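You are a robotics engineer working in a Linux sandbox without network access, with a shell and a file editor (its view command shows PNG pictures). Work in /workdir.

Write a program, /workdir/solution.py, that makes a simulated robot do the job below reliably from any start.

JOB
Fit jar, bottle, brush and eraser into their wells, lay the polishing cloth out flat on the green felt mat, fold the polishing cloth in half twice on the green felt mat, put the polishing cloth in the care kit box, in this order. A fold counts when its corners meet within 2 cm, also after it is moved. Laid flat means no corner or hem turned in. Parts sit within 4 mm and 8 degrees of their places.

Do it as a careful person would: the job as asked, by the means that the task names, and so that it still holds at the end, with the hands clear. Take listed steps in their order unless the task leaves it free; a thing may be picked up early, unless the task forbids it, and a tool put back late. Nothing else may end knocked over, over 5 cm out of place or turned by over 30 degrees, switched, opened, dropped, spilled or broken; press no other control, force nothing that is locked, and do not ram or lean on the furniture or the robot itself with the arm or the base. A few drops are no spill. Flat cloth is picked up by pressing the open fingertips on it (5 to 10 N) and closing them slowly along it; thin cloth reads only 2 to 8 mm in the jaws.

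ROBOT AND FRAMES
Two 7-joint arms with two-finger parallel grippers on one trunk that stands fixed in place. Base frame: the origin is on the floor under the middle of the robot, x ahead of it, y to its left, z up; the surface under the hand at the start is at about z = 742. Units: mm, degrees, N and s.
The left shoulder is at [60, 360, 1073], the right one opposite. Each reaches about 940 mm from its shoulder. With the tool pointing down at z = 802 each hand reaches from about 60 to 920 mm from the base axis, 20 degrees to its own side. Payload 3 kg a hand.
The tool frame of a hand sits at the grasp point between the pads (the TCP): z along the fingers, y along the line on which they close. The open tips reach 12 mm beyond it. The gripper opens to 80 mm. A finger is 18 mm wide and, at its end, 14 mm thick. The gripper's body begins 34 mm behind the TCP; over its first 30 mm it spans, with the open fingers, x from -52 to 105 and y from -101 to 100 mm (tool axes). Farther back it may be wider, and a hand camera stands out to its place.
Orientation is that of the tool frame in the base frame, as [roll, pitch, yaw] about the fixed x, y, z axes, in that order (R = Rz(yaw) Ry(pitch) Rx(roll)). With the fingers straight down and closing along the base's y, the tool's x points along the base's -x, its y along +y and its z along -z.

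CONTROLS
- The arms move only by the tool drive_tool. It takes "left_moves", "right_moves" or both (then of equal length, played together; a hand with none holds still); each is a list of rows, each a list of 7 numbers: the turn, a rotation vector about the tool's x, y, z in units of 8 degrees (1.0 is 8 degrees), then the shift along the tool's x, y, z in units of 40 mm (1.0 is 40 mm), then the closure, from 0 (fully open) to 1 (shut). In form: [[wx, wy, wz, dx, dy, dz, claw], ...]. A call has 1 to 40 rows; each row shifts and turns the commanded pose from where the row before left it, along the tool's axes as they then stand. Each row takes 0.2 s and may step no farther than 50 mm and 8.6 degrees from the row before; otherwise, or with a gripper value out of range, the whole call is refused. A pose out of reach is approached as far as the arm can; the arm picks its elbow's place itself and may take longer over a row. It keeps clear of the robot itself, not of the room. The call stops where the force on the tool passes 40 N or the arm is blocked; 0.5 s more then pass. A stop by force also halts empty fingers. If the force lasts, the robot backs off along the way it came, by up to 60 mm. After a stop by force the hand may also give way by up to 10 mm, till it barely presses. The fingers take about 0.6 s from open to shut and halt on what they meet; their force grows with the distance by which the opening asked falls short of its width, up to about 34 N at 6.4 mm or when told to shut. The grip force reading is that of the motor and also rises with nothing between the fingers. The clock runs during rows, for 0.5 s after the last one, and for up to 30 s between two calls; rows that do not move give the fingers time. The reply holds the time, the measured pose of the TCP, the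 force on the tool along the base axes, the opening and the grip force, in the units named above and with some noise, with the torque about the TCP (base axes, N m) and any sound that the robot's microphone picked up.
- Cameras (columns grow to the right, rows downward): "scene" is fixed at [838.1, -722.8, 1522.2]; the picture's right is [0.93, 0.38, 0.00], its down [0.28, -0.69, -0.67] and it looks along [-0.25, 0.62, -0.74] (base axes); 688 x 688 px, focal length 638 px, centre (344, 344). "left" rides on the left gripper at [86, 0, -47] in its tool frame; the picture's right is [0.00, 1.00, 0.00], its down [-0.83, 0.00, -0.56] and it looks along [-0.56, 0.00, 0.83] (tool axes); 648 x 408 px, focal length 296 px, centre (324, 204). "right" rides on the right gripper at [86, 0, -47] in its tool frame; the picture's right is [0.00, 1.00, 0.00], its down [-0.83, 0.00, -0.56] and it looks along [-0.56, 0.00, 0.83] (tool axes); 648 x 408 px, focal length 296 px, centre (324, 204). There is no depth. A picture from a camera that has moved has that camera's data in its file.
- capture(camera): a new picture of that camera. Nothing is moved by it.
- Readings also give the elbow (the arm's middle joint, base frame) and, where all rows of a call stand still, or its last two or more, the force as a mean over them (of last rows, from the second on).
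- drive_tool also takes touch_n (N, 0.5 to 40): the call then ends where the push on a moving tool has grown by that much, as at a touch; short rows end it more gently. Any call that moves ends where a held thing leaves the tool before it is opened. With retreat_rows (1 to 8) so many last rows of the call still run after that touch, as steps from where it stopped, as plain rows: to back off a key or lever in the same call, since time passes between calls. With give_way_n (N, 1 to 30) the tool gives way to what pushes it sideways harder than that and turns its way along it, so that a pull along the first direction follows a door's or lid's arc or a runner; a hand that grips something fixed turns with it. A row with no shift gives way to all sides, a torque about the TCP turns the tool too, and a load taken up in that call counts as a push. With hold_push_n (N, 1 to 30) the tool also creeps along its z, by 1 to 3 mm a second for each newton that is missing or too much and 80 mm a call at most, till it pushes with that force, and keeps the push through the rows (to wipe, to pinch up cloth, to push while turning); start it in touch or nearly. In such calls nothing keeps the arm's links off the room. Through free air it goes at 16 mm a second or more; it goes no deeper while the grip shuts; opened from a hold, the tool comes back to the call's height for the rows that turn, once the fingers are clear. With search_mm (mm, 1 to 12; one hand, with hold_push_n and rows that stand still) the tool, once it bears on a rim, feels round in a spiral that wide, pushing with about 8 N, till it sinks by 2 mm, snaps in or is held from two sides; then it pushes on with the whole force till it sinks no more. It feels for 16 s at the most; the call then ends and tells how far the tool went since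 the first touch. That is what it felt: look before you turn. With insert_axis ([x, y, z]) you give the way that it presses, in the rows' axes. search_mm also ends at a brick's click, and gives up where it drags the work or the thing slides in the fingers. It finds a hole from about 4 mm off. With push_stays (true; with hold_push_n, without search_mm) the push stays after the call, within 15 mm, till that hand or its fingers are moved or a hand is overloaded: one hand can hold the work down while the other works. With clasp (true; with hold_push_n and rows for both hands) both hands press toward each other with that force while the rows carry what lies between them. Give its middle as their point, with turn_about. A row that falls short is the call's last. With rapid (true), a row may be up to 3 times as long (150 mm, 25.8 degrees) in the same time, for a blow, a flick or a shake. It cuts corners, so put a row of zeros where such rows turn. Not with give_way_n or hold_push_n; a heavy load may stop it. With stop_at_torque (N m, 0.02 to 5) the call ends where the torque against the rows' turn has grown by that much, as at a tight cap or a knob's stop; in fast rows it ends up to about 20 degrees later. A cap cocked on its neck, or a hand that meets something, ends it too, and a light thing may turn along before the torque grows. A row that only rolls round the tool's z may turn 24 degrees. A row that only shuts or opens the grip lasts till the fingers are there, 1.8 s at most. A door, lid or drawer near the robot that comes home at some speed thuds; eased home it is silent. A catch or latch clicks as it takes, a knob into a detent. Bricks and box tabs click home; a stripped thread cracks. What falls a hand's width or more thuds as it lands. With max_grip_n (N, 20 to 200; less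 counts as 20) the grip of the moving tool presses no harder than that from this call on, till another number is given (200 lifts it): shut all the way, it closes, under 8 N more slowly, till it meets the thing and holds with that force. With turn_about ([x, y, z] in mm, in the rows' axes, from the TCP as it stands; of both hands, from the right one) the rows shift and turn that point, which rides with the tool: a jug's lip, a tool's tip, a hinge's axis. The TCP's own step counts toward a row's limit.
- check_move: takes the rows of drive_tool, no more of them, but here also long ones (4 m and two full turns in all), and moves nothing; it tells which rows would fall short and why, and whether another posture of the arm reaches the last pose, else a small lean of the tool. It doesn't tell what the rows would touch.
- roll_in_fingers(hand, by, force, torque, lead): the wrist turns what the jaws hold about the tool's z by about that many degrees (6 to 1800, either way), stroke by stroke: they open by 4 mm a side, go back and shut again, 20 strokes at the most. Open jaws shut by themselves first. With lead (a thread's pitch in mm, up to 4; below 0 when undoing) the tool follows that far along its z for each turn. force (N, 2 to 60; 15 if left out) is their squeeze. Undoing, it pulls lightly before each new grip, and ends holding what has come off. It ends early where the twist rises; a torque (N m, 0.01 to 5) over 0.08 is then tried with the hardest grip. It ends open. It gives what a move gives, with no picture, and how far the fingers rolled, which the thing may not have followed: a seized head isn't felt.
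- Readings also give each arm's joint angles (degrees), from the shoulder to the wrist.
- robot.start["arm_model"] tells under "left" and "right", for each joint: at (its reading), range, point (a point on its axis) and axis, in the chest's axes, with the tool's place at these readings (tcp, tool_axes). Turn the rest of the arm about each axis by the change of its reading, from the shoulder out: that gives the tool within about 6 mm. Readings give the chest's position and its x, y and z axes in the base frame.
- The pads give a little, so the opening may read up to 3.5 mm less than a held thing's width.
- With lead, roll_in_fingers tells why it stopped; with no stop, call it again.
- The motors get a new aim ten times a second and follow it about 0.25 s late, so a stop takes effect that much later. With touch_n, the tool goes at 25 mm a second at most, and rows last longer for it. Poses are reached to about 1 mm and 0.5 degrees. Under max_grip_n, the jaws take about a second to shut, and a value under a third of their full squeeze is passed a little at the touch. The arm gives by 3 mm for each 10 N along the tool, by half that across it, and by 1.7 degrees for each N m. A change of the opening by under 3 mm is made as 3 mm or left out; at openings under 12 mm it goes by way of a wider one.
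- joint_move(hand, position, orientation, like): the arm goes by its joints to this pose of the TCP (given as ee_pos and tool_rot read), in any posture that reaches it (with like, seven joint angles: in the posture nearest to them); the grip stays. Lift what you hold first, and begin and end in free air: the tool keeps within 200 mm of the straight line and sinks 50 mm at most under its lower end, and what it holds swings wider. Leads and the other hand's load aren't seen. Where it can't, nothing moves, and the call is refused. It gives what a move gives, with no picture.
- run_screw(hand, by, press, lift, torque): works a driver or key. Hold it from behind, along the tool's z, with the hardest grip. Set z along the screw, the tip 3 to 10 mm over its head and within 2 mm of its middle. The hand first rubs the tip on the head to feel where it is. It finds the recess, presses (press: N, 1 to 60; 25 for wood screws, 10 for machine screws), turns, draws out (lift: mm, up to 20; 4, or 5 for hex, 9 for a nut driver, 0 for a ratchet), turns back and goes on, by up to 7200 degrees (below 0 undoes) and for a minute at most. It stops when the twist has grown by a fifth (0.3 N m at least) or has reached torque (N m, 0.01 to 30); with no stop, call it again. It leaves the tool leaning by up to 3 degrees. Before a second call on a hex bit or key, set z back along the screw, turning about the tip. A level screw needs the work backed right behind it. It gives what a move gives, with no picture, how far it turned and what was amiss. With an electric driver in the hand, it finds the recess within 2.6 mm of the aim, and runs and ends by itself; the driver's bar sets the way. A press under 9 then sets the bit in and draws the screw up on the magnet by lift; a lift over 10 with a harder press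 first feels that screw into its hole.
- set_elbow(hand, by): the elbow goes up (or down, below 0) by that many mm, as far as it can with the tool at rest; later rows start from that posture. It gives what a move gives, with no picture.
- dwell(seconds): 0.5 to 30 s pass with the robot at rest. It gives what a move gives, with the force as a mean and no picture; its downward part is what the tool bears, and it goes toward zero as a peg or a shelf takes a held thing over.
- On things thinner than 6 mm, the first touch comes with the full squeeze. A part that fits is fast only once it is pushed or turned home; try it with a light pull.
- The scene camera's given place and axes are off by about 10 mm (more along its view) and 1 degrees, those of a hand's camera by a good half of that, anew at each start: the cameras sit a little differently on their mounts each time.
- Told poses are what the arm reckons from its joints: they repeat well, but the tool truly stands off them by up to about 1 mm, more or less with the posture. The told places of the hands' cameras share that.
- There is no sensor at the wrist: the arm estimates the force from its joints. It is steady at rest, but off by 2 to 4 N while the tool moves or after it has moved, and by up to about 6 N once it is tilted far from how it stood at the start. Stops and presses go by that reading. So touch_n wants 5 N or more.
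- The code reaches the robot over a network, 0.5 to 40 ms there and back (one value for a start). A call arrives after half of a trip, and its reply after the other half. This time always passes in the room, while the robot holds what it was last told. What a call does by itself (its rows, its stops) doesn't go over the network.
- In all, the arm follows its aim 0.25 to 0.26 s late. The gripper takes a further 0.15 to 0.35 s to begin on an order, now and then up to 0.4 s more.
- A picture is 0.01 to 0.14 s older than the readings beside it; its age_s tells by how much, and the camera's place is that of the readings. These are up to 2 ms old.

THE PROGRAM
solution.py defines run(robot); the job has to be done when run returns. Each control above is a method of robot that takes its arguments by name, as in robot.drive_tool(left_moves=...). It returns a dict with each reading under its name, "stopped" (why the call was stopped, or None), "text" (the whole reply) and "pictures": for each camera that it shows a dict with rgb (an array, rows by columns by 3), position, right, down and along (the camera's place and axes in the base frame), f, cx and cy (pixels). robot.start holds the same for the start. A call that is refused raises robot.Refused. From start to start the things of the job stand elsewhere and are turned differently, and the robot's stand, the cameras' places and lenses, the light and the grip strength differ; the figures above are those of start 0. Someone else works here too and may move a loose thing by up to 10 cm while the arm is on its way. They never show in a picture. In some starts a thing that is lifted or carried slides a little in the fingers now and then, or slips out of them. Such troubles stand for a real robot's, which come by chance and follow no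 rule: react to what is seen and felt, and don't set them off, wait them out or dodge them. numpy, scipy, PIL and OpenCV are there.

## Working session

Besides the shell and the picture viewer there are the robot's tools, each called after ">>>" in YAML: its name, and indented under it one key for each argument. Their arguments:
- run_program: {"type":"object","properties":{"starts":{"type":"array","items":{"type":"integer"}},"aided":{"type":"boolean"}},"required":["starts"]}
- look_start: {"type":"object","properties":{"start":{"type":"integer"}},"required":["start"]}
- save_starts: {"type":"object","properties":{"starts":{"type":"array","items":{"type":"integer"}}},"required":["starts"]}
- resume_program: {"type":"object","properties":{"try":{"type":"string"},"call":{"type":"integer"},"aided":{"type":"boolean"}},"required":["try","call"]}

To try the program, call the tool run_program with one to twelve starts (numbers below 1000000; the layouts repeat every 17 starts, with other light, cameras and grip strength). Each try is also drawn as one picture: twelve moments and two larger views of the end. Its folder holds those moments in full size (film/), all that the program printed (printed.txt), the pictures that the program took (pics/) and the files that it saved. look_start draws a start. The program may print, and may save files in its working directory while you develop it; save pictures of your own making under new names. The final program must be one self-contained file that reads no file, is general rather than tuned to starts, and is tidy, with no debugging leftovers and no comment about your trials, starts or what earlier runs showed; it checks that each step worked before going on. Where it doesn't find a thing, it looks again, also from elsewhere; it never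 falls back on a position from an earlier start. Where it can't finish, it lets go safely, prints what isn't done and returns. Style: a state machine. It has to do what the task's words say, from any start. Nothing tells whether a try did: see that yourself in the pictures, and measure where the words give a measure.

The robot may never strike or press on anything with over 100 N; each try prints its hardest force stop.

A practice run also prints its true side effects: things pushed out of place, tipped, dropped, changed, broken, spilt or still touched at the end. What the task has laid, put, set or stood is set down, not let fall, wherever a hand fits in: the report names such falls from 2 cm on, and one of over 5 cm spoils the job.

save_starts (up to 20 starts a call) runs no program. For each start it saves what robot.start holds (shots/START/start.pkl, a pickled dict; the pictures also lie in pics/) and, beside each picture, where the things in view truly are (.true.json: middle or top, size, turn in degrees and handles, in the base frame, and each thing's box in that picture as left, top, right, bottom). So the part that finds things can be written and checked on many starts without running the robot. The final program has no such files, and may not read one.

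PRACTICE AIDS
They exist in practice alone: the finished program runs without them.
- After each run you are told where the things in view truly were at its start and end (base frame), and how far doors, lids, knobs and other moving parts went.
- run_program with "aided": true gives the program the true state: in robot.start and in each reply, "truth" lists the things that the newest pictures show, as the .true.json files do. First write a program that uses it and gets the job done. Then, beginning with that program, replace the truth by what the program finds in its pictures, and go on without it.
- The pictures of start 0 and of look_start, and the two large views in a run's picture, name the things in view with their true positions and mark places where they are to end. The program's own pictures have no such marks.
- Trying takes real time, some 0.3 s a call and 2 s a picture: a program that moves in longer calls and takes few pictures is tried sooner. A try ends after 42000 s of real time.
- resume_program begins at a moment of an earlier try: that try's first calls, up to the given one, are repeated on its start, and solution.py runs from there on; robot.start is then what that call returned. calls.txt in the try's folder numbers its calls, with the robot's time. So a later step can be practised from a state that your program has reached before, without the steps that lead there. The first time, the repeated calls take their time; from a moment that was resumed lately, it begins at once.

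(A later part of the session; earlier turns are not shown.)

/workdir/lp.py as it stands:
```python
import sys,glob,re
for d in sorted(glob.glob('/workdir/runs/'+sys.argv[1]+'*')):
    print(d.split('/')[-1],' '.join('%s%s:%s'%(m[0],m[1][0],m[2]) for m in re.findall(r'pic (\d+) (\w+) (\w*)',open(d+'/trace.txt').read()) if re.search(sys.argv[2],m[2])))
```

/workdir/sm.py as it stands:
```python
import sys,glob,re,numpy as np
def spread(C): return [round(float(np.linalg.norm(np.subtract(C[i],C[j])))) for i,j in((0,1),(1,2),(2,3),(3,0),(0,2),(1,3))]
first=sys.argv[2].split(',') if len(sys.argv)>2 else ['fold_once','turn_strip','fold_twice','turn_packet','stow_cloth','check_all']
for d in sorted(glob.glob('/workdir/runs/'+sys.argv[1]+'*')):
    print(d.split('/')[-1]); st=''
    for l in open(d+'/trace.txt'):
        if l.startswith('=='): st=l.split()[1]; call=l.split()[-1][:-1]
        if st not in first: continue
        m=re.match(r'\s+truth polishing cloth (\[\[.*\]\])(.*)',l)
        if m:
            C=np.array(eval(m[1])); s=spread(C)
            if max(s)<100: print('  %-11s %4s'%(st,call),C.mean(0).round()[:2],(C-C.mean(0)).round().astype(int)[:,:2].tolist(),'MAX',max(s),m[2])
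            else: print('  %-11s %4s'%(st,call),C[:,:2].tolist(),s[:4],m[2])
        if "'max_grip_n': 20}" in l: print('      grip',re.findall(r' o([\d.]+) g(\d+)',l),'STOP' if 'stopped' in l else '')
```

>>> run_program:
  starts: [61,62,63,64,65,66,67,68,69,70,71,72]
  aided: true

```text
start 61: the program ran to its end; ended at 340 s after 253 calls; force stops 0; side effects: none; picture: runs/070_start61/film.png
truly, at the start (base frame, mm): shoe cream jar middle [737.0, -102.0, 763.0], turned 55.0 degrees; sole wash bottle middle [649.0, -152.0, 788.0], turned -33.0 degrees; polish brush middle [583.0, -143.0, 760.0], turned -86.0 degrees; suede eraser middle [587.0, -61.0, 758.0], turned -165.0 degrees; polishing cloth middle [727.0, 243.0, 753.0], its own corners [[623.0, 332.0, 744.0], [550.0, 220.0, 743.0], [834.0, 187.0, 743.0], [899.0, 280.0, 749.0]], 39% lying open; green felt mat top [710.0, -15.0, 742.0], turned 90.0 degrees; care kit box top [616.0, -320.0, 746.0], turned -90.0 degrees; care kit box middle [655.0, -320.0, 755.0], turned -90.0 degrees; harbour style block middle [642.0, 545.0, 754.0], turned -87.0 degrees; number one cube middle [580.0, 540.0, 754.0], turned -96.0 degrees; sale header middle [780.0, 560.0, 781.0], turned -90.0 degrees
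truly, at the end (base frame, mm): shoe cream jar middle [756.0, -255.0, 771.0], turned 55.0 degrees; sole wash bottle middle [756.0, -313.0, 796.0], turned -34.0 degrees; polish brush middle [772.0, -378.0, 768.0], turned -89.0 degrees; suede eraser middle [735.0, -379.0, 766.0], turned -90.0 degrees; polishing cloth middle [612.0, -317.0, 752.0], its own corners [[547.0, -237.0, 749.0], [551.0, -235.0, 753.0], [551.0, -246.0, 753.0], [545.0, -236.0, 747.0]], 27% lying open; green felt mat top [710.0, -15.0, 742.0], turned 90.0 degrees; care kit box top [615.0, -321.0, 746.0], turned -90.0 degrees; number one cube middle [580.0, 540.0, 754.0], turned -96.0 degrees; harbour style block middle [642.0, 545.0, 754.0], turned -87.0 degrees; dune style block middle [580.0, 630.0, 754.0], turned -90.0 degrees; care kit box middle [654.0, -321.0, 755.0], turned -90.0 degrees; number zero cube middle [642.0, 630.0, 754.0], turned -82.0 degrees; meadow style block middle [704.0, 630.0, 754.0], turned -88.0 degrees; sale header middle [780.0, 560.0, 781.0], turned -90.0 degrees
VARIANT 15 42 57
smooth_cloth smooth_cloth centre_cloth fold_once fold_twice stow_cloth check_all

start 62: the program ran to its end; ended at 390 s after 285 calls; force stops 0; side effects: none; picture: runs/070_start62/film.png
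truly, at the start (base frame, mm): shoe cream jar middle [764.0, -85.0, 763.0], turned 102.0 degrees; sole wash bottle middle [612.0, 65.0, 788.0], turned -176.0 degrees; polish brush middle [702.0, -7.0, 760.0], turned -34.0 degrees; suede eraser middle [555.0, 121.0, 758.0], turned -164.0 degrees; polishing cloth middle [719.0, 317.0, 753.0], its own corners [[605.0, 393.0, 744.0], [543.0, 277.0, 743.0], [832.0, 273.0, 743.0], [884.0, 377.0, 748.0]], 39% lying open; green felt mat top [710.0, 35.0, 742.0], turned 90.0 degrees; care kit box top [616.0, -270.0, 746.0], turned -90.0 degrees; care kit box middle [655.0, -270.0, 755.0], turned -90.0 degrees; number one cube middle [580.0, 590.0, 754.0], turned -96.0 degrees; harbour style block middle [642.0, 595.0, 754.0], turned -87.0 degrees; sale header middle [780.0, 610.0, 781.0], turned -90.0 degrees
truly, at the end (base frame, mm): sole wash bottle middle [758.0, -261.0, 796.0], turned -178.0 degrees; polish brush middle [773.0, -328.0, 768.0], turned -90.0 degrees; suede eraser middle [735.0, -328.0, 766.0], turned -90.0 degrees; polishing cloth middle [602.0, -270.0, 751.0], its own corners [[536.0, -189.0, 750.0], [546.0, -189.0, 752.0], [516.0, -232.0, 756.0], [531.0, -193.0, 747.0]], 28% lying open; green felt mat top [710.0, 35.0, 742.0], turned 90.0 degrees; care kit box top [616.0, -270.0, 746.0], turned -90.0 degrees; number one cube middle [580.0, 590.0, 754.0], turned -96.0 degrees; harbour style block middle [642.0, 595.0, 754.0], turned -87.0 degrees; dune style block middle [580.0, 680.0, 754.0], turned -90.0 degrees; care kit box middle [655.0, -270.0, 755.0], turned -90.0 degrees; number zero cube middle [642.0, 680.0, 754.0], turned -82.0 degrees
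VARIANT 13 52 57
inspect_part inspect_part smooth_cloth smooth_cloth centre_cloth fold_once fold_twice stow_cloth check_all

start 63: the program ran to its end; ended at 338 s after 244 calls; force stops 0; side effects: none; picture: runs/070_start63/film.png
truly, at the start (base frame, mm): shoe cream jar middle [666.0, 25.0, 763.0], turned -87.0 degrees; sole wash bottle middle [520.0, -205.0, 788.0], turned 9.0 degrees; polish brush middle [651.0, -116.0, 760.0], turned 160.0 degrees; suede eraser middle [566.0, -118.0, 758.0], turned -175.0 degrees; polishing cloth middle [714.0, 209.0, 753.0], its own corners [[621.0, 310.0, 744.0], [534.0, 209.0, 743.0], [813.0, 140.0, 743.0], [890.0, 227.0, 749.0]], 39% lying open; green felt mat top [710.0, -65.0, 742.0], turned 90.0 degrees; care kit box top [616.0, -370.0, 746.0], turned -90.0 degrees; care kit box middle [655.0, -370.0, 755.0], turned -90.0 degrees; number one cube middle [580.0, 490.0, 754.0], turned -96.0 degrees; harbour style block middle [642.0, 495.0, 754.0], turned -87.0 degrees
truly, at the end (base frame, mm): shoe cream jar middle [758.0, -305.0, 771.0], turned -87.0 degrees; sole wash bottle middle [757.0, -362.0, 796.0], turned 9.0 degrees; polish brush middle [774.0, -429.0, 768.0], turned -90.0 degrees; suede eraser middle [736.0, -429.0, 766.0], turned -90.0 degrees; polishing cloth middle [608.0, -369.0, 752.0], its own corners [[540.0, -297.0, 749.0], [538.0, -295.0, 752.0], [535.0, -301.0, 752.0], [539.0, -297.0, 747.0]], 27% lying open; green felt mat top [710.0, -65.0, 742.0], turned 90.0 degrees; care kit box top [617.0, -370.0, 746.0], turned -90.0 degrees; number one cube middle [580.0, 490.0, 754.0], turned -96.0 degrees; harbour style block middle [642.0, 495.0, 754.0], turned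 -87.0 degrees; care kit box middle [656.0, -370.0, 755.0], turned -90.0 degrees; sale header middle [780.0, 510.0, 781.0], turned -90.0 degrees; header rack middle [780.0, 510.0, 750.0], turned -90.0 degrees
VARIANT 15 32 57
smooth_cloth smooth_cloth centre_cloth fold_once fold_twice stow_cloth check_all

start 64: the program ran to its end; ended at 336 s after 244 calls; force stops 0; side effects: none; picture: runs/070_start64/film.png
truly, at the start (base frame, mm): shoe cream jar middle [706.0, 68.0, 763.0], turned 170.0 degrees; sole wash bottle middle [784.0, -79.0, 788.0], turned -11.0 degrees; polish brush middle [726.0, -147.0, 760.0], turned -179.0 degrees; suede eraser middle [636.0, 80.0, 758.0], turned 128.0 degrees; polishing cloth middle [753.0, 277.0, 753.0], its own corners [[628.0, 331.0, 744.0], [587.0, 206.0, 743.0], [872.0, 253.0, 743.0], [907.0, 363.0, 749.0]], 39% lying open; green felt mat top [760.0, -15.0, 742.0], turned 90.0 degrees; care kit box top [666.0, -320.0, 746.0], turned -90.0 degrees; care kit box middle [705.0, -320.0, 755.0], turned -90.0 degrees
truly, at the end (base frame, mm): shoe cream jar middle [807.0, -254.0, 771.0], turned 170.0 degrees; sole wash bottle middle [806.0, -312.0, 796.0], turned -11.0 degrees; polish brush middle [823.0, -378.0, 768.0], turned -90.0 degrees; suede eraser middle [785.0, -379.0, 766.0], turned 90.0 degrees; polishing cloth middle [660.0, -322.0, 753.0], its own corners [[589.0, -248.0, 750.0], [599.0, -248.0, 752.0], [583.0, -253.0, 751.0], [588.0, -253.0, 747.0]], 26% lying open; green felt mat top [760.0, -15.0, 742.0], turned 90.0 degrees; care kit box top [666.0, -320.0, 746.0], turned -90.0 degrees; care kit box middle [705.0, -320.0, 755.0], turned -90.0 degrees
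VARIANT 13 42 57
smooth_cloth smooth_cloth centre_cloth fold_once fold_twice stow_cloth check_all

start 65: the program ran to its end; ended at 436 s after 462 calls; force stops 0; side effects: none; picture: runs/070_start65/film.png
truly, at the start (base frame, mm): shoe cream jar middle [715.0, -62.0, 763.0], turned 164.0 degrees; sole wash bottle middle [607.0, -32.0, 788.0], turned -163.0 degrees; polish brush middle [508.0, -128.0, 760.0], turned 117.0 degrees; suede eraser middle [784.0, -142.0, 758.0], turned -76.0 degrees; polishing cloth middle [694.0, 143.0, 753.0], its own corners [[587.0, 227.0, 744.0], [517.0, 114.0, 743.0], [805.0, 93.0, 743.0], [864.0, 192.0, 750.0]], 39% lying open; green felt mat top [710.0, -115.0, 742.0], turned 90.0 degrees; care kit box top [616.0, -420.0, 746.0], turned -90.0 degrees; care kit box middle [655.0, -420.0, 755.0], turned -90.0 degrees; harbour style block middle [642.0, 445.0, 754.0], turned -87.0 degrees; number one cube middle [580.0, 440.0, 754.0], turned -96.0 degrees; sale header middle [780.0, 460.0, 781.0], turned -90.0 degrees; header rack middle [780.0, 460.0, 750.0], turned -90.0 degrees; meadow style block middle [704.0, 530.0, 754.0], turned -88.0 degrees
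truly, at the end (base frame, mm): shoe cream jar middle [756.0, -354.0, 771.0], turned 164.0 degrees; sole wash bottle middle [758.0, -411.0, 796.0], turned -163.0 degrees; polish brush middle [773.0, -478.0, 768.0], turned 90.0 degrees; suede eraser middle [736.0, -478.0, 766.0], turned -90.0 degrees; polishing cloth middle [694.0, 143.0, 753.0], its own corners [[587.0, 227.0, 744.0], [517.0, 114.0, 743.0], [805.0, 93.0, 743.0], [864.0, 192.0, 750.0]], 39% lying open; green felt mat top [710.0, -115.0, 742.0], turned 90.0 degrees; care kit box top [616.0, -420.0, 746.0], turned -90.0 degrees; number one cube middle [580.0, 440.0, 754.0], turned -96.0 degrees; care kit box middle [655.0, -420.0, 755.0], turned -90.0 degrees; dune style block middle [580.0, 530.0, 754.0], turned -90.0 degrees; harbour style block middle [642.0, 445.0, 754.0], turned -87.0 degrees; number zero cube middle [642.0, 530.0, 754.0], turned -82.0 degrees; meadow style block middle [704.0, 530.0, 754.0], turned -88.0 degrees; sale header middle [780.0, 460.0, 781.0], turned -90.0 degrees; header rack middle [780.0, 460.0, 750.0], turned -90.0 degrees
VARIANT 15 52 57
smooth_cloth smooth_cloth smooth_cloth smooth_cloth smooth_cloth smooth_cloth smooth_cloth smooth_cloth smooth_cloth smooth_cloth smooth_cloth smooth_cloth smooth_cloth smooth_cloth Stopped: study_cloth does not succeed

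start 66: the program ran to its end; ended at 598 s after 405 calls; force stops 0; side effects: none; picture: runs/070_start66/film.png
truly, at the start (base frame, mm): shoe cream jar middle [718.0, -70.0, 763.0], turned -51.0 degrees; sole wash bottle middle [577.0, 77.0, 788.0], turned -21.0 degrees; polish brush middle [578.0, -12.0, 760.0], turned -5.0 degrees; suede eraser middle [709.0, 53.0, 758.0], turned -177.0 degrees; polishing cloth middle [725.0, 266.0, 753.0], its own corners [[624.0, 358.0, 744.0], [546.0, 250.0, 743.0], [830.0, 207.0, 743.0], [899.0, 296.0, 750.0]], 39% lying open; green felt mat top [710.0, 35.0, 742.0], turned 90.0 degrees; care kit box top [616.0, -270.0, 746.0], turned -90.0 degrees; care kit box middle [655.0, -270.0, 755.0], turned -90.0 degrees
truly, at the end (base frame, mm): shoe cream jar middle [756.0, -205.0, 771.0], turned -44.0 degrees; sole wash bottle middle [756.0, -261.0, 796.0], turned -22.0 degrees; polish brush middle [770.0, -327.0, 768.0], turned 90.0 degrees; suede eraser middle [733.0, -328.0, 766.0], turned 90.0 degrees; polishing cloth middle [617.0, -258.0, 751.0], its own corners [[554.0, -169.0, 751.0], [560.0, -169.0, 756.0], [540.0, -198.0, 748.0], [546.0, -192.0, 747.0]], 29% lying open; green felt mat top [710.0, 35.0, 742.0], turned 90.0 degrees; care kit box top [614.0, -269.0, 746.0], turned -90.0 degrees; care kit box middle [653.0, -269.0, 755.0], turned -90.0 degrees
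VARIANT 13 32 76
inspect_part inspect_part smooth_cloth smooth_cloth centre_cloth fold_once fold_twice fold_twice fold_twice fold_twice fold_twice stow_cloth check_all

start 67: the program ran to its end; ended at 368 s after 257 calls; force stops 0; side effects: none; picture: runs/070_start67/film.png
truly, at the start (base frame, mm): shoe cream jar middle [576.0, -161.0, 763.0], turned -24.0 degrees; sole wash bottle middle [564.0, -26.0, 788.0], turned 89.0 degrees; polish brush middle [755.0, -20.0, 760.0], turned 97.0 degrees; suede eraser middle [730.0, -126.0, 758.0], turned -45.0 degrees; polishing cloth middle [741.0, 130.0, 753.0], its own corners [[636.0, 217.0, 744.0], [563.0, 106.0, 743.0], [849.0, 75.0, 743.0], [914.0, 169.0, 750.0]], 39% lying open; green felt mat top [710.0, -65.0, 742.0], turned 90.0 degrees; care kit box top [616.0, -370.0, 746.0], turned -90.0 degrees; care kit box middle [655.0, -370.0, 755.0], turned -90.0 degrees; number one cube middle [580.0, 490.0, 754.0], turned -96.0 degrees; harbour style block middle [642.0, 495.0, 754.0], turned -87.0 degrees
truly, at the end (base frame, mm): shoe cream jar middle [758.0, -304.0, 771.0], turned -18.0 degrees; sole wash bottle middle [758.0, -362.0, 796.0], turned 89.0 degrees; polish brush middle [774.0, -427.0, 768.0], turned 90.0 degrees; suede eraser middle [736.0, -429.0, 766.0], turned -90.0 degrees; polishing cloth middle [580.0, -18.0, 749.0], its own corners [[670.0, 28.0, 744.0], [673.0, 39.0, 747.0], [636.0, 73.0, 743.0], [656.0, 24.0, 743.0]], 30% lying open; green felt mat top [710.0, -65.0, 742.0], turned 90.0 degrees; care kit box top [616.0, -370.0, 746.0], turned -90.0 degrees; care kit box middle [655.0, -370.0, 755.0], turned -90.0 degrees
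VARIANT 15 42 76
inspect_part smooth_cloth smooth_cloth centre_cloth fold_once fold_twice fold_twice Stopped: the second fold is not neat

start 68: the program ran to its end; ended at 555 s after 365 calls; force stops 0; side effects: none; picture: runs/070_start68/film.png
truly, at the start (base frame, mm): shoe cream jar middle [779.0, 175.0, 763.0], turned 117.0 degrees; sole wash bottle middle [700.0, -106.0, 788.0], turned -44.0 degrees; polish brush middle [730.0, 13.0, 760.0], turned -164.0 degrees; suede eraser middle [550.0, 39.0, 758.0], turned -73.0 degrees; polishing cloth middle [722.0, 337.0, 753.0], its own corners [[606.0, 411.0, 744.0], [550.0, 291.0, 743.0], [836.0, 297.0, 743.0], [887.0, 400.0, 749.0]], 40% lying open; green felt mat top [710.0, 35.0, 742.0], turned 90.0 degrees; care kit box top [616.0, -270.0, 746.0], turned -90.0 degrees; care kit box middle [655.0, -270.0, 755.0], turned -90.0 degrees
truly, at the end (base frame, mm): shoe cream jar middle [759.0, -204.0, 771.0], turned 136.0 degrees; sole wash bottle middle [759.0, -263.0, 796.0], turned -46.0 degrees; polish brush middle [774.0, -328.0, 768.0], turned -90.0 degrees; suede eraser middle [736.0, -328.0, 766.0], turned -90.0 degrees; polishing cloth middle [627.0, -262.0, 752.0], its own corners [[565.0, -174.0, 747.0], [585.0, -172.0, 752.0], [559.0, -193.0, 750.0], [561.0, -190.0, 747.0]], 28% lying open; green felt mat top [710.0, 35.0, 742.0], turned 90.0 degrees; care kit box top [617.0, -270.0, 746.0], turned -90.0 degrees; care kit box middle [656.0, -270.0, 755.0], turned -90.0 degrees
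VARIANT 13 52 76
stand_part inspect_part smooth_cloth smooth_cloth centre_cloth fold_once fold_twice fold_twice fold_twice fold_twice stow_cloth check_all

start 69: the program ran to its end; ended at 583 s after 403 calls; force stops 0; side effects: none; picture: runs/070_start69/film.png
truly, at the start (base frame, mm): shoe cream jar middle [771.0, 137.0, 763.0], turned 8.0 degrees; sole wash bottle middle [644.0, 92.0, 788.0], turned 176.0 degrees; polish brush middle [727.0, -63.0, 760.0], turned -42.0 degrees; suede eraser middle [636.0, -26.0, 758.0], turned 113.0 degrees; polishing cloth middle [732.0, 289.0, 753.0], its own corners [[635.0, 385.0, 744.0], [553.0, 282.0, 743.0], [834.0, 224.0, 743.0], [907.0, 314.0, 749.0]], 39% lying open; green felt mat top [710.0, 35.0, 742.0], turned 90.0 degrees; care kit box top [616.0, -270.0, 746.0], turned -90.0 degrees; care kit box middle [655.0, -270.0, 755.0], turned -90.0 degrees; number one cube middle [580.0, 590.0, 754.0], turned -96.0 degrees; harbour style block middle [642.0, 595.0, 754.0], turned -87.0 degrees; dune style block middle [580.0, 680.0, 754.0], turned -90.0 degrees; sale header middle [780.0, 610.0, 781.0], turned -90.0 degrees; number zero cube middle [642.0, 680.0, 754.0], turned -82.0 degrees
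truly, at the end (base frame, mm): shoe cream jar middle [757.0, -205.0, 771.0], turned -6.0 degrees; sole wash bottle middle [758.0, -263.0, 796.0], turned 176.0 degrees; polish brush middle [774.0, -328.0, 768.0], turned -90.0 degrees; suede eraser middle [737.0, -328.0, 766.0], turned -90.0 degrees; polishing cloth middle [619.0, -282.0, 752.0], its own corners [[579.0, -197.0, 747.0], [556.0, -191.0, 748.0], [534.0, -199.0, 747.0], [595.0, -202.0, 747.0]], 31% lying open; green felt mat top [710.0, 35.0, 742.0], turned 90.0 degrees; care kit box top [617.0, -271.0, 746.0], turned -90.0 degrees; number one cube middle [580.0, 590.0, 754.0], turned -96.0 degrees; harbour style block middle [642.0, 595.0, 754.0], turned -87.0 degrees; dune style block middle [580.0, 680.0, 754.0], turned -90.0 degrees; care kit box middle [656.0, -271.0, 755.0], turned -90.0 degrees; number zero cube middle [642.0, 680.0, 754.0], turned -82.0 degrees
VARIANT 15 32 76
stand_part inspect_part inspect_part stand_part inspect_part smooth_cloth smooth_cloth centre_cloth fold_once fold_twice fold_twice fold_twice stow_cloth check_all

start 70: the program ran to its end; ended at 650 s after 373 calls; force stops 0; side effects: none; picture: runs/070_start70/film.png
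truly, at the start (base frame, mm): shoe cream jar middle [651.0, -90.0, 763.0], turned 116.0 degrees; sole wash bottle middle [700.0, 81.0, 788.0], turned -176.0 degrees; polish brush middle [536.0, -148.0, 760.0], turned -88.0 degrees; suede eraser middle [670.0, -206.0, 758.0], turned -46.0 degrees; polishing cloth middle [694.0, 240.0, 753.0], its own corners [[586.0, 324.0, 744.0], [517.0, 210.0, 743.0], [804.0, 189.0, 743.0], [865.0, 286.0, 746.0]], 40% lying open; green felt mat top [710.0, -65.0, 742.0], turned 90.0 degrees; care kit box top [616.0, -370.0, 746.0], turned -90.0 degrees; care kit box middle [655.0, -370.0, 755.0], turned -90.0 degrees; number one cube middle [580.0, 490.0, 754.0], turned -96.0 degrees; harbour style block middle [642.0, 495.0, 754.0], turned -87.0 degrees
truly, at the end (base frame, mm): shoe cream jar middle [758.0, -304.0, 771.0], turned 118.0 degrees; sole wash bottle middle [758.0, -361.0, 796.0], turned -176.0 degrees; polish brush middle [773.0, -427.0, 768.0], turned -90.0 degrees; suede eraser middle [735.0, -428.0, 766.0], turned 90.0 degrees; polishing cloth middle [612.0, -356.0, 753.0], its own corners [[553.0, -271.0, 762.0], [559.0, -271.0, 765.0], [516.0, -335.0, 764.0], [536.0, -287.0, 747.0]], 31% lying open; green felt mat top [710.0, -65.0, 742.0], turned 90.0 degrees; care kit box top [616.0, -370.0, 746.0], turned -90.0 degrees; care kit box middle [655.0, -370.0, 755.0], turned -90.0 degrees; sale header middle [780.0, 510.0, 781.0], turned -90.0 degrees
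VARIANT 13 42 76
inspect_part smooth_cloth smooth_cloth centre_cloth fold_once fold_twice fold_twice fold_twice fold_twice fold_twice stow_cloth check_all

start 71: the program ran to its end; ended at 487 s after 320 calls; force stops 0; side effects: none; picture: runs/070_start71/film.png
truly, at the start (base frame, mm): shoe cream jar middle [721.0, 160.0, 763.0], turned -170.0 degrees; sole wash bottle middle [563.0, -6.0, 788.0], turned 32.0 degrees; polish brush middle [727.0, 20.0, 760.0], turned -111.0 degrees; suede eraser middle [626.0, 75.0, 758.0], turned 134.0 degrees; polishing cloth middle [722.0, 270.0, 753.0], its own corners [[614.0, 352.0, 744.0], [546.0, 240.0, 743.0], [833.0, 219.0, 743.0], [892.0, 317.0, 747.0]], 38% lying open; green felt mat top [710.0, 35.0, 742.0], turned 90.0 degrees; care kit box top [616.0, -270.0, 746.0], turned -90.0 degrees; care kit box middle [655.0, -270.0, 755.0], turned -90.0 degrees; number one cube middle [580.0, 590.0, 754.0], turned -96.0 degrees
truly, at the end (base frame, mm): shoe cream jar middle [757.0, -204.0, 771.0], turned -170.0 degrees; sole wash bottle middle [758.0, -261.0, 796.0], turned 32.0 degrees; polish brush middle [773.0, -329.0, 768.0], turned -90.0 degrees; suede eraser middle [735.0, -328.0, 766.0], turned 90.0 degrees; polishing cloth middle [611.0, -261.0, 750.0], its own corners [[545.0, -176.0, 749.0], [548.0, -173.0, 752.0], [527.0, -213.0, 748.0], [545.0, -185.0, 747.0]], 28% lying open; green felt mat top [710.0, 35.0, 742.0], turned 90.0 degrees; care kit box top [616.0, -270.0, 746.0], turned -90.0 degrees; number one cube middle [580.0, 590.0, 754.0], turned -96.0 degrees; harbour style block middle [642.0, 595.0, 754.0], turned -87.0 degrees; dune style block middle [580.0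, 680.0, 754.0], turned -90.0 degrees; care kit box middle [655.0, -270.0, 755.0], turned -90.0 degrees
VARIANT 15 52 76
inspect_part smooth_cloth smooth_cloth centre_cloth fold_once fold_twice fold_twice fold_twice stow_cloth check_all

start 72: the program ran to its end; ended at 374 s after 272 calls; force stops 0; side effects: none; picture: runs/070_start72/film.png
truly, at the start (base frame, mm): shoe cream jar middle [574.0, 50.0, 763.0], turned 173.0 degrees; sole wash bottle middle [753.0, 34.0, 788.0], turned 107.0 degrees; polish brush middle [727.0, -106.0, 760.0], turned 113.0 degrees; suede eraser middle [575.0, -182.0, 758.0], turned 45.0 degrees; polishing cloth middle [705.0, 216.0, 753.0], its own corners [[593.0, 294.0, 744.0], [530.0, 177.0, 743.0], [818.0, 170.0, 743.0], [873.0, 269.0, 750.0]], 38% lying open; green felt mat top [710.0, -65.0, 742.0], turned 90.0 degrees; care kit box top [616.0, -370.0, 746.0], turned -90.0 degrees; care kit box middle [655.0, -370.0, 755.0], turned -90.0 degrees; number one cube middle [580.0, 490.0, 754.0], turned -96.0 degrees
truly, at the end (base frame, mm): shoe cream jar middle [758.0, -304.0, 771.0], turned 170.0 degrees; sole wash bottle middle [759.0, -361.0, 796.0], turned 107.0 degrees; polish brush middle [775.0, -426.0, 768.0], turned 90.0 degrees; suede eraser middle [737.0, -428.0, 766.0], turned 90.0 degrees; polishing cloth middle [616.0, -369.0, 754.0], its own corners [[549.0, -289.0, 749.0], [565.0, -288.0, 752.0], [547.0, -297.0, 751.0], [547.0, -295.0, 747.0]], 26% lying open; green felt mat top [710.0, -65.0, 742.0], turned 90.0 degrees; care kit box top [617.0, -370.0, 746.0], turned -90.0 degrees; care kit box middle [656.0, -370.0, 755.0], turned -90.0 degrees; sale header middle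 [780.0, 510.0, 781.0], turned -90.0 degrees
VARIANT 13 32 57
inspect_part smooth_cloth smooth_cloth centre_cloth fold_once fold_twice stow_cloth check_all
```

```bash
cd /workdir && python3 sm.py 070 fold_twice,stow_cloth,check_all | grep -v 'stow_cloth' | cut -c1-110; python3 lp.py 070 'fold_twice' | sed 's/:fold_twice//g'
```

```text
070_start61
  fold_twice   192 [[519, 67], [822, 64], [819, 66], [515, 74]] [303, 4, 304, 8]  0.51 762.0
      grip [('3.6', '20'), ('3.1', '22')] 
  fold_twice   192 [[538, 73], [803, 62], [799, 64], [534, 77]] [265, 4, 265, 6]  0.45 768.0
  fold_twice   192 [789.  62.] [[-2, -2], [8, -2], [13, 3], [-19, 1]] MAX 35  0.1 913.0
  fold_twice   192 [789.  62.] [[-2, -2], [6, -2], [14, 2], [-19, 1]] MAX 36  0.1 913.0
  fold_twice   192 [665.  60.] [[2, -3], [5, -2], [-1, 3], [-7, 3]] MAX 14  0.27 775.0
      grip [('6.6', '27')] 
  check_all    248 [ 548. -238.] [[-2, 2], [2, 4], [2, -8], [-4, 2]] MAX 13  0.27 774.0
070_start62
  fold_twice   226 [[521, 99], [824, 91], [818, 94], [514, 104]] [303, 7, 304, 9]  0.51 762.0
      grip [('3.2', '26'), ('3.5', '26')] 
  fold_twice   226 [[541, 108], [797, 87], [798, 90], [536, 112]] [257, 4, 263, 6]  0.43 769.0
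  fold_twice   226 [783.  89.] [[-4, 1], [0, -5], [17, 1], [-14, 3]] MAX 33  0.11 914.0
  fold_twice   226 [781.  89.] [[-4, 1], [-2, -5], [19, 1], [-14, 3]] MAX 35  0.11 914.0
  fold_twice   226 [664.  88.] [[3, -1], [7, -7], [1, 3], [-10, 5]] MAX 21  0.26 781.0
      grip [('4.1', '26')] 
  check_all    280 [ 532. -201.] [[4, 12], [14, 12], [-16, -31], [-1, 8]] MAX 53  0.28 782.0
070_start63
  fold_twice   183 [[519, 69], [822, 66], [819, 68], [514, 76]] [303, 4, 305, 9]  0.51 762.0
      grip [('3.5', '20'), ('2.7', '21')] 
  fold_twice   183 [[539, 76], [802, 64], [798, 66], [536, 83]] [263, 5, 263, 8]  0.44 771.0
  fold_twice   183 [775.  64.] [[-13, -2], [11, 0], [20, 3], [-19, -1]] MAX 41  0.11 911.0
  fold_twice   183 [777.  64.] [[-15, -2], [15, -1], [21, 3], [-21, -1]] MAX 44  0.11 911.0
  fold_twice   183 [664.  62.] [[0, -6], [5, 2], [-1, 8], [-3, -4]] MAX 14  0.25 793.0
      grip [('4.7', '21')] 
  check_all    239 [ 538. -298.] [[2, 0], [0, 2], [-3, -4], [1, 0]] MAX 8  0.27 780.0
070_start64
  fold_twice   180 [[569, 69], [872, 67], [870, 70], [563, 74]] [303, 4, 307, 8]  0.51 762.0
      grip [('3.2', '27'), ('2.9', '26')] 
  fold_twice   180 [[588, 77], [856, 60], [853, 63], [587, 83]] [269, 4, 267, 6]  0.43 769.0
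  fold_twice   180 [831.  62.] [[-1, 1], [2, -9], [21, 4], [-22, 5]] MAX 45  0.12 913.0
  fold_twice   180 [833.  62.] [[-1, 0], [2, -9], [21, 4], [-22, 5]] MAX 45  0.12 913.0
  fold_twice   180 [716.  59.] [[2, 0], [6, -8], [4, 4], [-12, 5]] MAX 23  0.26 781.0
      grip [('8.6', '18')] 
  check_all    239 [ 590. -250.] [[-1, 2], [9, 2], [-7, -2], [-2, -2]] MAX 17  0.26 792.0
070_start65
070_start66
  fold_twice   235 [[520, 94], [824, 93], [820, 96], [514, 101]] [304, 5, 306, 9]  0.51 762.0
      grip [('15.0', '16'), ('3.6', '25')] 
      grip [('15.0', '16'), ('3.6', '25')] 
      grip [('15.0', '16'), ('3.6', '25')] 
      grip [('15.0', '16'), ('3.6', '24')] 
  fold_twice   235 [[538, 73], [798, 101], [788, 107], [536, 69]] [262, 12, 255, 5]  0.42 778.0
  fold_twice   261 [[527, 75], [829, 98], [820, 104], [525, 74]] [303, 11, 297, 3]  0.51 768.0
      grip [('14.1', '18'), ('3.6', '25')] 
      grip [('14.1', '19'), ('3.6', '25')] 
      grip [('14.1', '18'), ('3.6', '25')] 
      grip [('14.1', '18'), ('3.6', '25')] 
  fold_twice   261 [[547, 66], [808, 90], [788, 102], [545, 63]] [262, 23, 246, 4]  0.42 780.0
  fold_twice   289 [[525, 67], [831, 97], [819, 106], [517, 61]] [307, 15, 305, 10]  0.51 767.0
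      grip [('11.4', '18'), ('4.2', '22')] 
      grip [('11.4', '18'), ('4.2', '21')] 
      grip [('11.4', '19'), ('4.2', '22')] 
      grip [('11.4', '18'), ('4.2', '22')] 
  fold_twice   289 [[548, 65], [804, 86], [788, 98], [542, 59]] [257, 20, 249, 9]  0.41 782.0
  fold_twice   316 [[523, 64], [830, 93], [819, 104], [517, 59]] [308, 16, 305, 8]  0.5 768.0
      grip [('15.0', '15'), ('4.8', '23')] 
      grip [('15.0', '15'), ('4.8', '23')] 
      grip [('15.0', '14'), ('4.8', '23')] 
      grip [('15.0', '15'), ('4.8', '22')] 
  fold_twice   316 [[543, 63], [803, 85], [789, 95], [539, 59]] [261, 17, 253, 6]  0.41 785.0
  fold_twice   343 [[527, 55], [830, 90], [818, 100], [518, 46]] [305, 16, 305, 13]  0.49 779.0
      grip [('3.9', '18'), ('5.4', '20')] 
  fold_twice   343 [[548, 46], [802, 82], [782, 90], [553, 49]] [257, 22, 233, 6]  0.39 785.0
  fold_twice   343 [779.  86.] [[-1, -5], [16, -6], [8, 9], [-23, 3]] MAX 43  0.11 924.0
  fold_twice   343 [776.  86.] [[-2, -6], [16, -6], [10, 10], [-23, 2]] MAX 43  0.1 924.0
  fold_twice   343 [657.  67.] [[8, -4], [15, -6], [-7, 8], [-15, 3]] MAX 31  0.29 767.0
      grip [('2.1', '25')] 
  check_all    400 [ 550. -182.] [[4, 13], [10, 13], [-10, -16], [-4, -10]] MAX 36  0.29 780.0
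070_start67
  fold_twice   200 [[517, 68], [821, 67], [816, 68], [510, 72]] [304, 5, 306, 8]  0.51 761.0
      grip [('15.2', '16'), ('3.4', '17')] 
      grip [('15.2', '15'), ('3.4', '17')] 
      grip [('15.2', '15'), ('3.4', '16')] 
      grip [('15.2', '16'), ('3.4', '17')] 
  fold_twice   200 [[531, 50], [799, 68], [786, 74], [524, 45]] [269, 14, 264, 9]  0.43 768.0
  fold_twice   225 [[521, 49], [824, 68], [815, 73], [513, 45]] [304, 10, 303, 9]  0.5 767.0
      grip [('4.6', '16'), ('3.4', '16')] 
  fold_twice   225 [[538, 48], [801, 57], [781, 70], [554, 50]] [263, 24, 228, 16]  0.4 778.0
  fold_twice   225 [771.  48.] [[-30, -13], [31, -2], [30, 28], [-30, -12]] MAX 84  0.15 914.0
  fold_twice   225 [772.  48.] [[-30, -13], [30, -2], [30, 28], [-30, -12]] MAX 84  0.15 914.0
  fold_twice   225 [659.  41.] [[11, -13], [14, -2], [-23, 32], [-3, -17]] MAX 56  0.3 778.0
070_start68
  fold_twice   220 [[519, 97], [822, 96], [820, 97], [514, 105]] [303, 2, 306, 10]  0.51 762.0
      grip [('14.5', '21'), ('14.3', '22')] 
      grip [('14.5', '20'), ('14.3', '21')] 
      grip [('14.5', '21'), ('14.3', '22')] 
      grip [('14.5', '21'), ('14.3', '22')] 
  fold_twice   220 [[539, 97], [799, 101], [788, 109], [536, 101]] [260, 14, 252, 5]  0.42 773.0
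  fold_twice   245 [[520, 94], [824, 98], [816, 105], [512, 97]] [304, 11, 304, 9]  0.51 764.0
      grip [('13.9', '21'), ('12.0', '19')] 
      grip [('13.9', '21'), ('12.0', '19')] 
      grip [('13.9', '21'), ('12.0', '20')] 
      grip [('13.9', '21'), ('12.0', '20')] 
  fold_twice   245 [[544, 93], [802, 103], [786, 114], [537, 91]] [258, 19, 250, 8]  0.43 773.0
  fold_twice   272 [[524, 86], [827, 97], [817, 106], [514, 85]] [303, 13, 304, 10]  0.51 767.0
      grip [('13.2', '22'), ('6.1', '5')] 
      grip [('13.2', '22'), ('6.1', '5')] 
      grip [('13.2', '22'), ('6.1', '5')] 
      grip [('13.2', '22'), ('6.1', '5')] 
  fold_twice   272 [[543, 72], [803, 85], [787, 99], [536, 65]] [260, 21, 253, 10]  0.41 780.0
  fold_twice   300 [[521, 68], [823, 85], [813, 98], [511, 63]] [302, 16, 304, 11]  0.49 771.0
      grip [('4.4', '5'), ('4.0', '22')] 
  fold_twice   300 [[541, 57], [796, 73], [780, 93], [546, 61]] [256, 26, 236, 6]  0.39 783.0
  fold_twice   300 [771.  82.] [[-15, 2], [20, -16], [14, 7], [-20, 6]] MAX 47  0.1 919.0
  fold_twice   300 [770.  82.] [[-14, 3], [20, -16], [12, 7], [-18, 6]] MAX 44  0.1 919.0
  fold_twice   300 [647.  65.] [[7, 3], [13, -17], [-7, 8], [-13, 5]] MAX 34  0.27 774.0
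      grip [('3.6', '17')] 
  check_all    357 [ 568. -182.] [[-2, 8], [18, 10], [-8, -11], [-6, -8]] MAX 33  0.28 782.0
070_start69
  fold_twice   280 [[531, 111], [829, 53], [826, 57], [526, 117]] [304, 5, 306, 8]  0.52 762.0
      grip [('14.7', '19'), ('3.5', '22')] 
      grip [('14.7', '20'), ('3.5', '22')] 
      grip [('14.7', '20'), ('3.5', '22')] 
      grip [('14.7', '20'), ('3.5', '21')] 
  fold_twice   280 [[542, 94], [807, 63], [797, 73], [536, 93]] [267, 14, 262, 6]  0.43 771.0
  fold_twice   308 [[524, 98], [827, 63], [820, 70], [516, 98]] [305, 10, 305, 8]  0.5 763.0
      grip [('14.3', '18'), ('13.6', '15')] 
      grip [('14.3', '19'), ('12.9', '19')] 
      grip [('14.3', '18'), ('12.9', '19')] 
      grip [('14.3', '19'), ('12.9', '18')] 
  fold_twice   308 [[549, 99], [805, 69], [789, 86], [540, 97]] [258, 23, 249, 9]  0.43 774.0
  fold_twice   342 [[528, 97], [830, 64], [817, 80], [516, 95]] [304, 21, 301, 12]  0.51 762.0
      grip [('4.2', '17'), ('3.5', '22')] 
  fold_twice   342 [[540, 87], [802, 71], [781, 90], [533, 77]] [262, 28, 248, 12]  0.43 774.0
  fold_twice   342 [766.  68.] [[-20, -8], [22, 6], [22, 24], [-24, -22]] MAX 69  0.12 908.0
  fold_twice   342 [766.  68.] [[-20, -8], [21, 6], [24, 24], [-24, -22]] MAX 70  0.12 908.0
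  fold_twice   342 [658.  71.] [[4, -13], [13, 10], [-9, 30], [-8, -28]] MAX 58  0.3 789.0
      grip [('3.5', '20')] 
  check_all    398 [ 566. -197.] [[13, 0], [-10, 6], [-32, -2], [29, -5]] MAX 61  0.31 780.0
070_start70
  fold_twice   201 [[518, 71], [821, 70], [818, 70], [513, 78]] [303, 3, 305, 9]  0.51 762.0
      grip [('14.7', '19'), ('13.8', '18')] 
      grip [('14.7', '18'), ('13.8', '19')] 
      grip [('14.7', '18'), ('13.8', '19')] 
      grip [('14.7', '18'), ('13.8', '19')] 
  fold_twice   201 [[540, 72], [794, 76], [784, 82], [535, 75]] [254, 12, 249, 6]  0.43 772.0
  fold_twice   228 [[519, 69], [822, 73], [814, 78], [512, 72]] [303, 9, 302, 8]  0.51 763.0
      grip [('15.0', '18'), ('3.5', '19')] 
      grip [('15.0', '18'), ('3.5', '20')] 
      grip [('15.0', '18'), ('3.5', '20')] 
      grip [('15.0', '18'), ('3.5', '19')] 
  fold_twice   228 [[536, 55], [799, 74], [783, 83], [529, 52]] [264, 18, 256, 8]  0.43 771.0
  fold_twice   255 [[520, 63], [823, 77], [812, 83], [509, 58]] [303, 13, 304, 12]  0.52 761.0
      grip [('15.0', '18'), ('3.5', '20')] 
      grip [('15.0', '18'), ('3.5', '20')] 
      grip [('15.0', '18'), ('3.5', '19')] 
      grip [('15.0', '18'), ('3.5', '19')] 
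  fold_twice   255 [[536, 47], [793, 82], [781, 88], [528, 39]] [259, 13, 258, 11]  0.44 770.0
  fold_twice   284 [[522, 47], [818, 82], [810, 87], [514, 42]] [298, 9, 299, 9]  0.51 762.0
      grip [('3.8', '19'), ('13.4', '18')] 
      grip [('3.8', '19'), ('13.4', '18')] 
      grip [('3.8', '19'), ('13.4', '18')] 
      grip [('3.8', '19'), ('13.4', '17')] 
  fold_twice   284 [[539, 46], [791, 83], [774, 92], [547, 59]] [255, 19, 229, 15]  0.43 779.0
  fold_twice   311 [[532, 47], [824, 85], [809, 94], [540, 60]] [294, 18, 271, 15]  0.5 770.0
      grip [('3.8', '18'), ('3.2', '37')] 
  fold_twice   311 [[549, 49], [803, 80], [770, 97], [567, 71]] [256, 37, 205, 28]  0.42 783.0
  fold_twice   311 [792.  80.] [[-1, -7], [20, -13], [4, 12], [-22, 7]] MAX 48  0.11 918.0
  fold_twice   311 [790.  80.] [[2, -6], [16, -12], [6, 12], [-24, 6]] MAX 46  0.1 918.0
  fold_twice   311 [671.  67.] [[16, -10], [17, -15], [-24, 17], [-8, 7]] MAX 52  0.29 778.0
      grip [('2.6', '19')] 
  check_all    368 [ 541. -291.] [[12, 20], [18, 20], [-25, -44], [-5, 4]] MAX 77  0.31 780.0
070_start71
  fold_twice   203 [[522, 97], [824, 95], [819, 97], [515, 104]] [302, 5, 304, 10]  0.51 762.0
      grip [('14.6', '16'), ('12.3', '16')] 
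      grip [('14.6', '16'), ('12.3', '16')] 
      grip [('14.6', '16'), ('12.3', '16')] 
      grip [('14.6', '17'), ('12.3', '15')] 
  fold_twice   203 [[542, 93], [803, 96], [790, 103], [537, 93]] [261, 15, 253, 6]  0.43 773.0
  fold_twice   228 [[525, 89], [829, 92], [820, 98], [516, 87]] [304, 11, 304, 9]  0.51 763.0
      grip [('14.6', '15'), ('3.6', '16')] 
      grip [('14.6', '15'), ('3.6', '17')] 
      grip [('14.6', '16'), ('3.6', '16')] 
      grip [('14.6', '16'), ('3.6', '17')] 
  fold_twice   228 [[543, 78], [803, 86], [790, 94], [535, 69]] [260, 15, 256, 12]  0.42 782.0
  fold_twice   257 [[522, 74], [826, 91], [817, 98], [514, 65]] [304, 11, 305, 12]  0.5 774.0
      grip [('9.8', '14'), ('4.5', '18')] 
  fold_twice   257 [[545, 73], [806, 88], [792, 94], [546, 68]] [261, 15, 247, 6]  0.42 784.0
  fold_twice   257 [790.  89.] [[2, -1], [10, -5], [8, 10], [-20, -4]] MAX 36  0.09 920.0
  fold_twice   257 [790.  88.] [[4, -2], [12, -4], [6, 10], [-22, -4]] MAX 38  0.08 920.0
  fold_twice   257 [666.  88.] [[7, -2], [15, -6], [-14, 8], [-7, 0]] MAX 32  0.29 767.0
      grip [('4.5', '16')] 
  check_all    315 [ 541. -187.] [[4, 11], [7, 14], [-14, -26], [4, 2]] MAX 45  0.28 772.0
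070_start72
  fold_twice   207 [[522, 74], [824, 67], [821, 70], [515, 76]] [302, 4, 306, 7]  0.51 762.0
      grip [('3.2', '19'), ('3.2', '18')] 
  fold_twice   207 [[539, 80], [809, 59], [803, 63], [537, 83]] [271, 7, 267, 4]  0.43 770.0
  fold_twice   207 [782.  63.] [[-13, 1], [16, -10], [19, 9], [-21, 0]] MAX 44  0.13 914.0
  fold_twice   207 [786.  62.] [[-16, 2], [20, -12], [22, 9], [-26, 1]] MAX 52  0.13 914.0
  fold_twice   207 [668.  60.] [[2, -2], [12, -8], [-2, 10], [-12, 0]] MAX 25  0.27 780.0
      grip [('6.1', '21')] 
  check_all    267 [ 552. -292.] [[-3, 3], [13, 4], [-5, -5], [-5, -3]] MAX 20  0.26 788.0
070_start61 46r 47l 48r 49l 50r 51l 52r 53r
070_start62 61r 62l 63r 64l 65r 66l 67r 68r
070_start63 47r 48l 49r 50l 51r 52l 53r 54r
070_start64 46r 47l 48r 49l 50r 51l 52r 53r
070_start65 
070_start66 62r 63l 64r 65l 66r 67r 68l 69r 70l 71r 72r 73l 74r 75l 76r 77r 78l 79r 80l 81r 82r 83l 84r 85l 86r 87l 88r 89r
070_start67 52r 53l 54r 55l 56r 57r 58l 59r 60l 61r 62l 63r 64r
070_start68 55r 56l 57r 58l 59r 60r 61l 62r 63l 64r 65r 66l 67r 68l 69r 70r 71l 72r 73l 74r 75l 76r 77r
070_start69 71r 72l 73r 74l 75r 76r 77l 78r 79l 80r 81r 82l 83r 84l 85r 86l 87r 88r
070_start70 53r 54l 55r 56l 57r 58r 59l 60r 61l 62r 63r 64l 65r 66l 67r 68r 69l 70r 71l 72r 73r 74l 75r 76l 77r 78l 79r 80r
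070_start71 54r 55l 56r 57l 58r 59r 60l 61r 62l 63r 64r 65l 66r 67l 68r 69l 70r 71r
070_start72 53r 54l 55r 56l 57r 58l 59r 60r
```

```bash
cd /workdir && awk '/== study_cloth/,0' runs/070_start65/trace.txt | grep -v 'truth [^p]' | cut -c1-200 | head -40; for s in 62 66 67 70 71 72; do echo $s; grep -B14 '== inspect_part' runs/070_start$s/trace.txt | grep '^==\|stopped\|truth s' | cut -c1-150; done
```

```text
== study_cloth  (after call 103)
#104 t=135.4 real 2 n=1   | r [736.1, -477.9, 890.3] [179.9, -30.0, 0.3] F[0.6, -0.4, -0.1] o53.4 g0
#105 t=136.5 real 2 n=24   | r [699.8, -473.4, 902.8] [-179.7, -26.7, -21.5] F[3.5, -1.7, -0.3] o80.1 g0 right hand out of reach, approached as far as the arm can: row 3 (row 3: joint 5, 6 at its end 
#106 t=137.2 real 1 n=22   | r [696.7, -473.1, 903.6] [-179.9, -26.7, -22.8] F[1.3, -1.2, 1.2] o80.1 g0 right hand out of reach, approached as far as the arm can: row 1 (row 1: joint 5, 6 at its end (
#107 t=138.0 real 1 n=1   | l [429.5, 419.9, 998.9] [-179.7, -0.1, 179.9] F[0.8, -1.8, 0.6] o80.1 g0
#108 t=140.5 real 3 n=10   | l [696.4, 150.6, 1029.8] [179.9, -20.0, 170.6] F[0.3, -3.1, 0.6] o80.1 g0
#109 pic 30 left study_cloth
   > cloth share 0.401 yaw 2.6 [692. 146.] [[586, 226], [526, 79], [845, 96], [870, 194]] [159, 319, 101, 286, 290, 363] TRUE ([133, 289, 115, 279, 256, 356], (0.39, 774.0))
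   cpu 0.2
== smooth_cloth  (after call 109)
#110 t=141.5 real 2 n=1   | l [696.0, 151.1, 1030.0] [180.0, -19.9, 170.7] F[0.4, -2.1, 0.5] o80.1 g0
#111 t=144.0 real 4 n=10   | l [430.0, 419.8, 1000.6] [-179.9, -0.2, -180.0] F[1.3, -1.0, 0.2] o80.1 g0
#112 t=144.7 real 1 n=1   | r [696.7, -473.4, 903.8] [-179.9, -26.7, -22.8] F[1.6, -1.2, 2.1] o80.1 g0
#113 t=145.4 real 2 n=14   | r [695.4, -469.2, 903.4] [-179.9, -26.7, -23.3] F[1.2, -3.3, 0.2] o80.1 g0 right hand out of reach, approached as far as the arm can: row 1 (row 1: joint 5, 6 at its end (
#114 t=146.1 real 2 n=14   | r [695.5, -464.7, 903.6] [-179.9, -26.7, -23.3] F[-0.4, -2.7, 0.1] o80.1 g0 right hand out of reach, approached as far as the arm can: row 1 (row 1: joint 5, 6 at its end 
#115 pic 31 right smooth_cloth
#116 t=146.9 real 2 n=13   | r [693.3, -453.8, 903.3] [-179.4, -26.4, -25.1] F[2.4, -2.2, -1.4] o80.1 g0 right hand out of reach, approached as far as the arm can: row 1 (row 1: joint 5, 6 at its end 
#117 t=147.6 real 2 n=39   | r [691.4, -445.1, 902.1] [-179.4, -26.3, -25.9] F[0.4, -1.8, -0.4] o80.1 g0 right hand out of reach, approached as far as the arm can: row 1 (row 1: joint 5, 6 at its end 
#118 t=149.0 real 3 n=40   | r [690.3, -436.2, 901.0] [-179.0, -26.1, -27.0] F[0.7, -2.6, -0.8] o80.1 g0 right hand out of reach, approached as far as the arm can: row 4 (row 4: joint 5, 6 at its end 
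#119 t=149.7 real 2 n=14   | r [686.3, -429.6, 894.4] [-179.0, -25.4, -29.0] F[2.0, 0.0, 0.3] o80.1 g0 right hand out of reach, approached as far as the arm can: row 1 (row 1: joint 5, 6 at its end (1
#120 t=150.4 real 1 n=2   | r [686.3, -429.2, 896.7] [-178.9, -25.4, -29.0] F[1.7, -0.9, 0.9] o80.1 g0 right hand out of reach, approached as far as the arm can: row 1 (row 1: joint 5, 6 at its end (1
   cpu 0.2
== study_cloth  (after call 120)
#121 t=151.1 real 1 n=1   | r [686.3, -429.2, 896.5] [-179.0, -25.4, -29.0] F[1.8, -0.9, 0.7] o80.1 g0
#122 t=151.8 real 1 n=19   | r [685.2, -427.2, 898.2] [-178.6, -25.8, -30.2] F[2.3, -2.7, 0.4] o80.1 g0 right hand out of reach, approached as far as the arm can: row 1 (row 1: joint 5, 6 at its end (
#123 t=152.5 real 1 n=19   | r [684.7, -425.1, 899.9] [-178.1, -26.1, -31.4] F[2.8, -0.6, -0.1] o80.1 g0 right hand out of reach, approached as far as the arm can: row 1 (row 1: joint 5, 6 at its end 
#124 pic 32 right study_cloth
#125 t=153.4 real 1 n=1   | r [684.7, -425.0, 899.8] [-178.2, -26.1, -31.3] F[2.8, -0.7, 0.0] o80.1 g0
#126 t=154.1 real 1 n=14   | r [684.4, -423.8, 899.7] [-178.2, -26.1, -31.3] F[2.4, 0.3, -0.9] o80.1 g0 right hand out of reach, approached as far as the arm can: row 1 (row 1: joint 5, 6 at its end (
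#127 t=154.8 real 1 n=14   | r [684.4, -422.8, 900.7] [-178.2, -26.1, -31.8] F[3.0, -1.2, -0.5] o80.1 g0 right hand out of reach, approached as far as the arm can: row 1 (row 1: joint 5, 6 at its end 
#128 pic 33 right study_cloth
#129 t=155.7 real 1 n=1   | r [684.4, -423.0, 900.7] [-178.2, -26.1, -31.8] F[3.0, -1.6, -0.5] o80.1 g0
#130 t=156.4 real 1 n=20   | r [681.5, -422.8, 901.6] [-178.1, -26.1, -32.9] F[2.5, 0.6, 0.3] o80.1 g0 right hand out of reach, approached as far as the arm can: row 1 (row 1: joint 5, 6 at its end (1
#131 t=157.1 real 1 n=20   | r [679.8, -423.0, 902.7] [-178.1, -26.1, -33.9] F[0.9, -0.4, 0.0] o80.1 g0 right hand out of reach, approached as far as the arm can: row 1 (row 1: joint 5, 6 at its end (
#132 t=157.8 real 1 n=1   | l [430.1, 419.6, 1000.5] [-179.9, -0.3, -180.0] F[-0.1, -0.9, 1.2] o80.1 g0
#133 t=160.3 real 4 n=9   | l [692.3, 199.5, 1030.2] [-179.9, -19.6, -148.2] F[1.1, -1.6, 1.5] o80.1 g0
#134 pic 34 left study_cloth
#135 t=161.2 real 2 n=1   | r [679.7, -422.7, 902.2] [-178.1, -26.1, -33.8] F[1.9, -1.5, 0.4] o80.1 g0
#136 t=161.9 real 2 n=20   | r [677.9, -423.3, 903.2] [-178.1, -26.1, -34.9] F[0.2, -2.4, 0.0] o80.1 g0 right hand out of reach, approached as far as the arm can: row 1 (row 1: joint 5, 6 at its end (
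#137 t=162.6 real 2 n=20   | r [674.6, -422.7, 904.6] [-177.7, -26.4, -36.1] F[2.1, -1.0, 1.0] o80.1 g0 right hand out of reach, approached as far as the arm can: row 1 (row 1: joint 5, 6 at its end (
62
== carry_part bottle (after call 52)
#53 t=67.8 real 5 n=22  stopped in row 5 (right hand): the held thing left the tool; the commanded pose is now the measured one | r [575.2, 5.2, 819.7
== let_go bottle (after call 53)
     truth sole wash bottle [597, 51, 788]
== choose_part bottle (after call 55)
== inspect_part bottle (after call 55)
== carry_part brush (after call 92)
#93 t=117.9 real 7 n=27  stopped in row 9 (right hand): the held thing left the tool; the commanded pose is now the measured one | r [644.2, -139.1, 8
== let_go brush (after call 93)
== choose_part brush (after call 95)
== inspect_part brush (after call 95)
66
== carry_part jar (after call 31)
#32 t=42.7 real 4 n=11  stopped in row 5 (right hand): the held thing left the tool; the commanded pose is now the measured one | r [733.4, -121.9, 81
== let_go jar (after call 32)
     truth shoe cream jar [728, -88, 763]
== choose_part jar (after call 35)
== inspect_part jar (after call 35)
== carry_part brush (after call 104)
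#105 t=125.5 real 7 n=33  stopped in row 7 (right hand): the held thing left the tool; the commanded pose is now the measured one | r [555.7, -38.9, 7
== let_go brush (after call 105)
== choose_part brush (after call 107)
== inspect_part brush (after call 107)
67
== choose_part jar (after call 27)
== inspect_part jar (after call 27)
70
== let_go jar (after call 32)
     truth shoe cream jar [726, -83, 763]
== choose_part jar (after call 34)
== inspect_part jar (after call 34)
71
== carry_part brush (after call 74)
#75 t=97.4 real 6 n=26  stopped in row 7 (right hand): the held thing left the tool; the commanded pose is now the measured one | r [670.2, -89.0, 791
== let_go brush (after call 75)
== choose_part brush (after call 77)
== inspect_part brush (after call 77)
72
     truth shoe cream jar [534, -12, 763]
== let_go jar (after call 31)
== choose_part jar (after call 33)
== inspect_part jar (after call 33)
```

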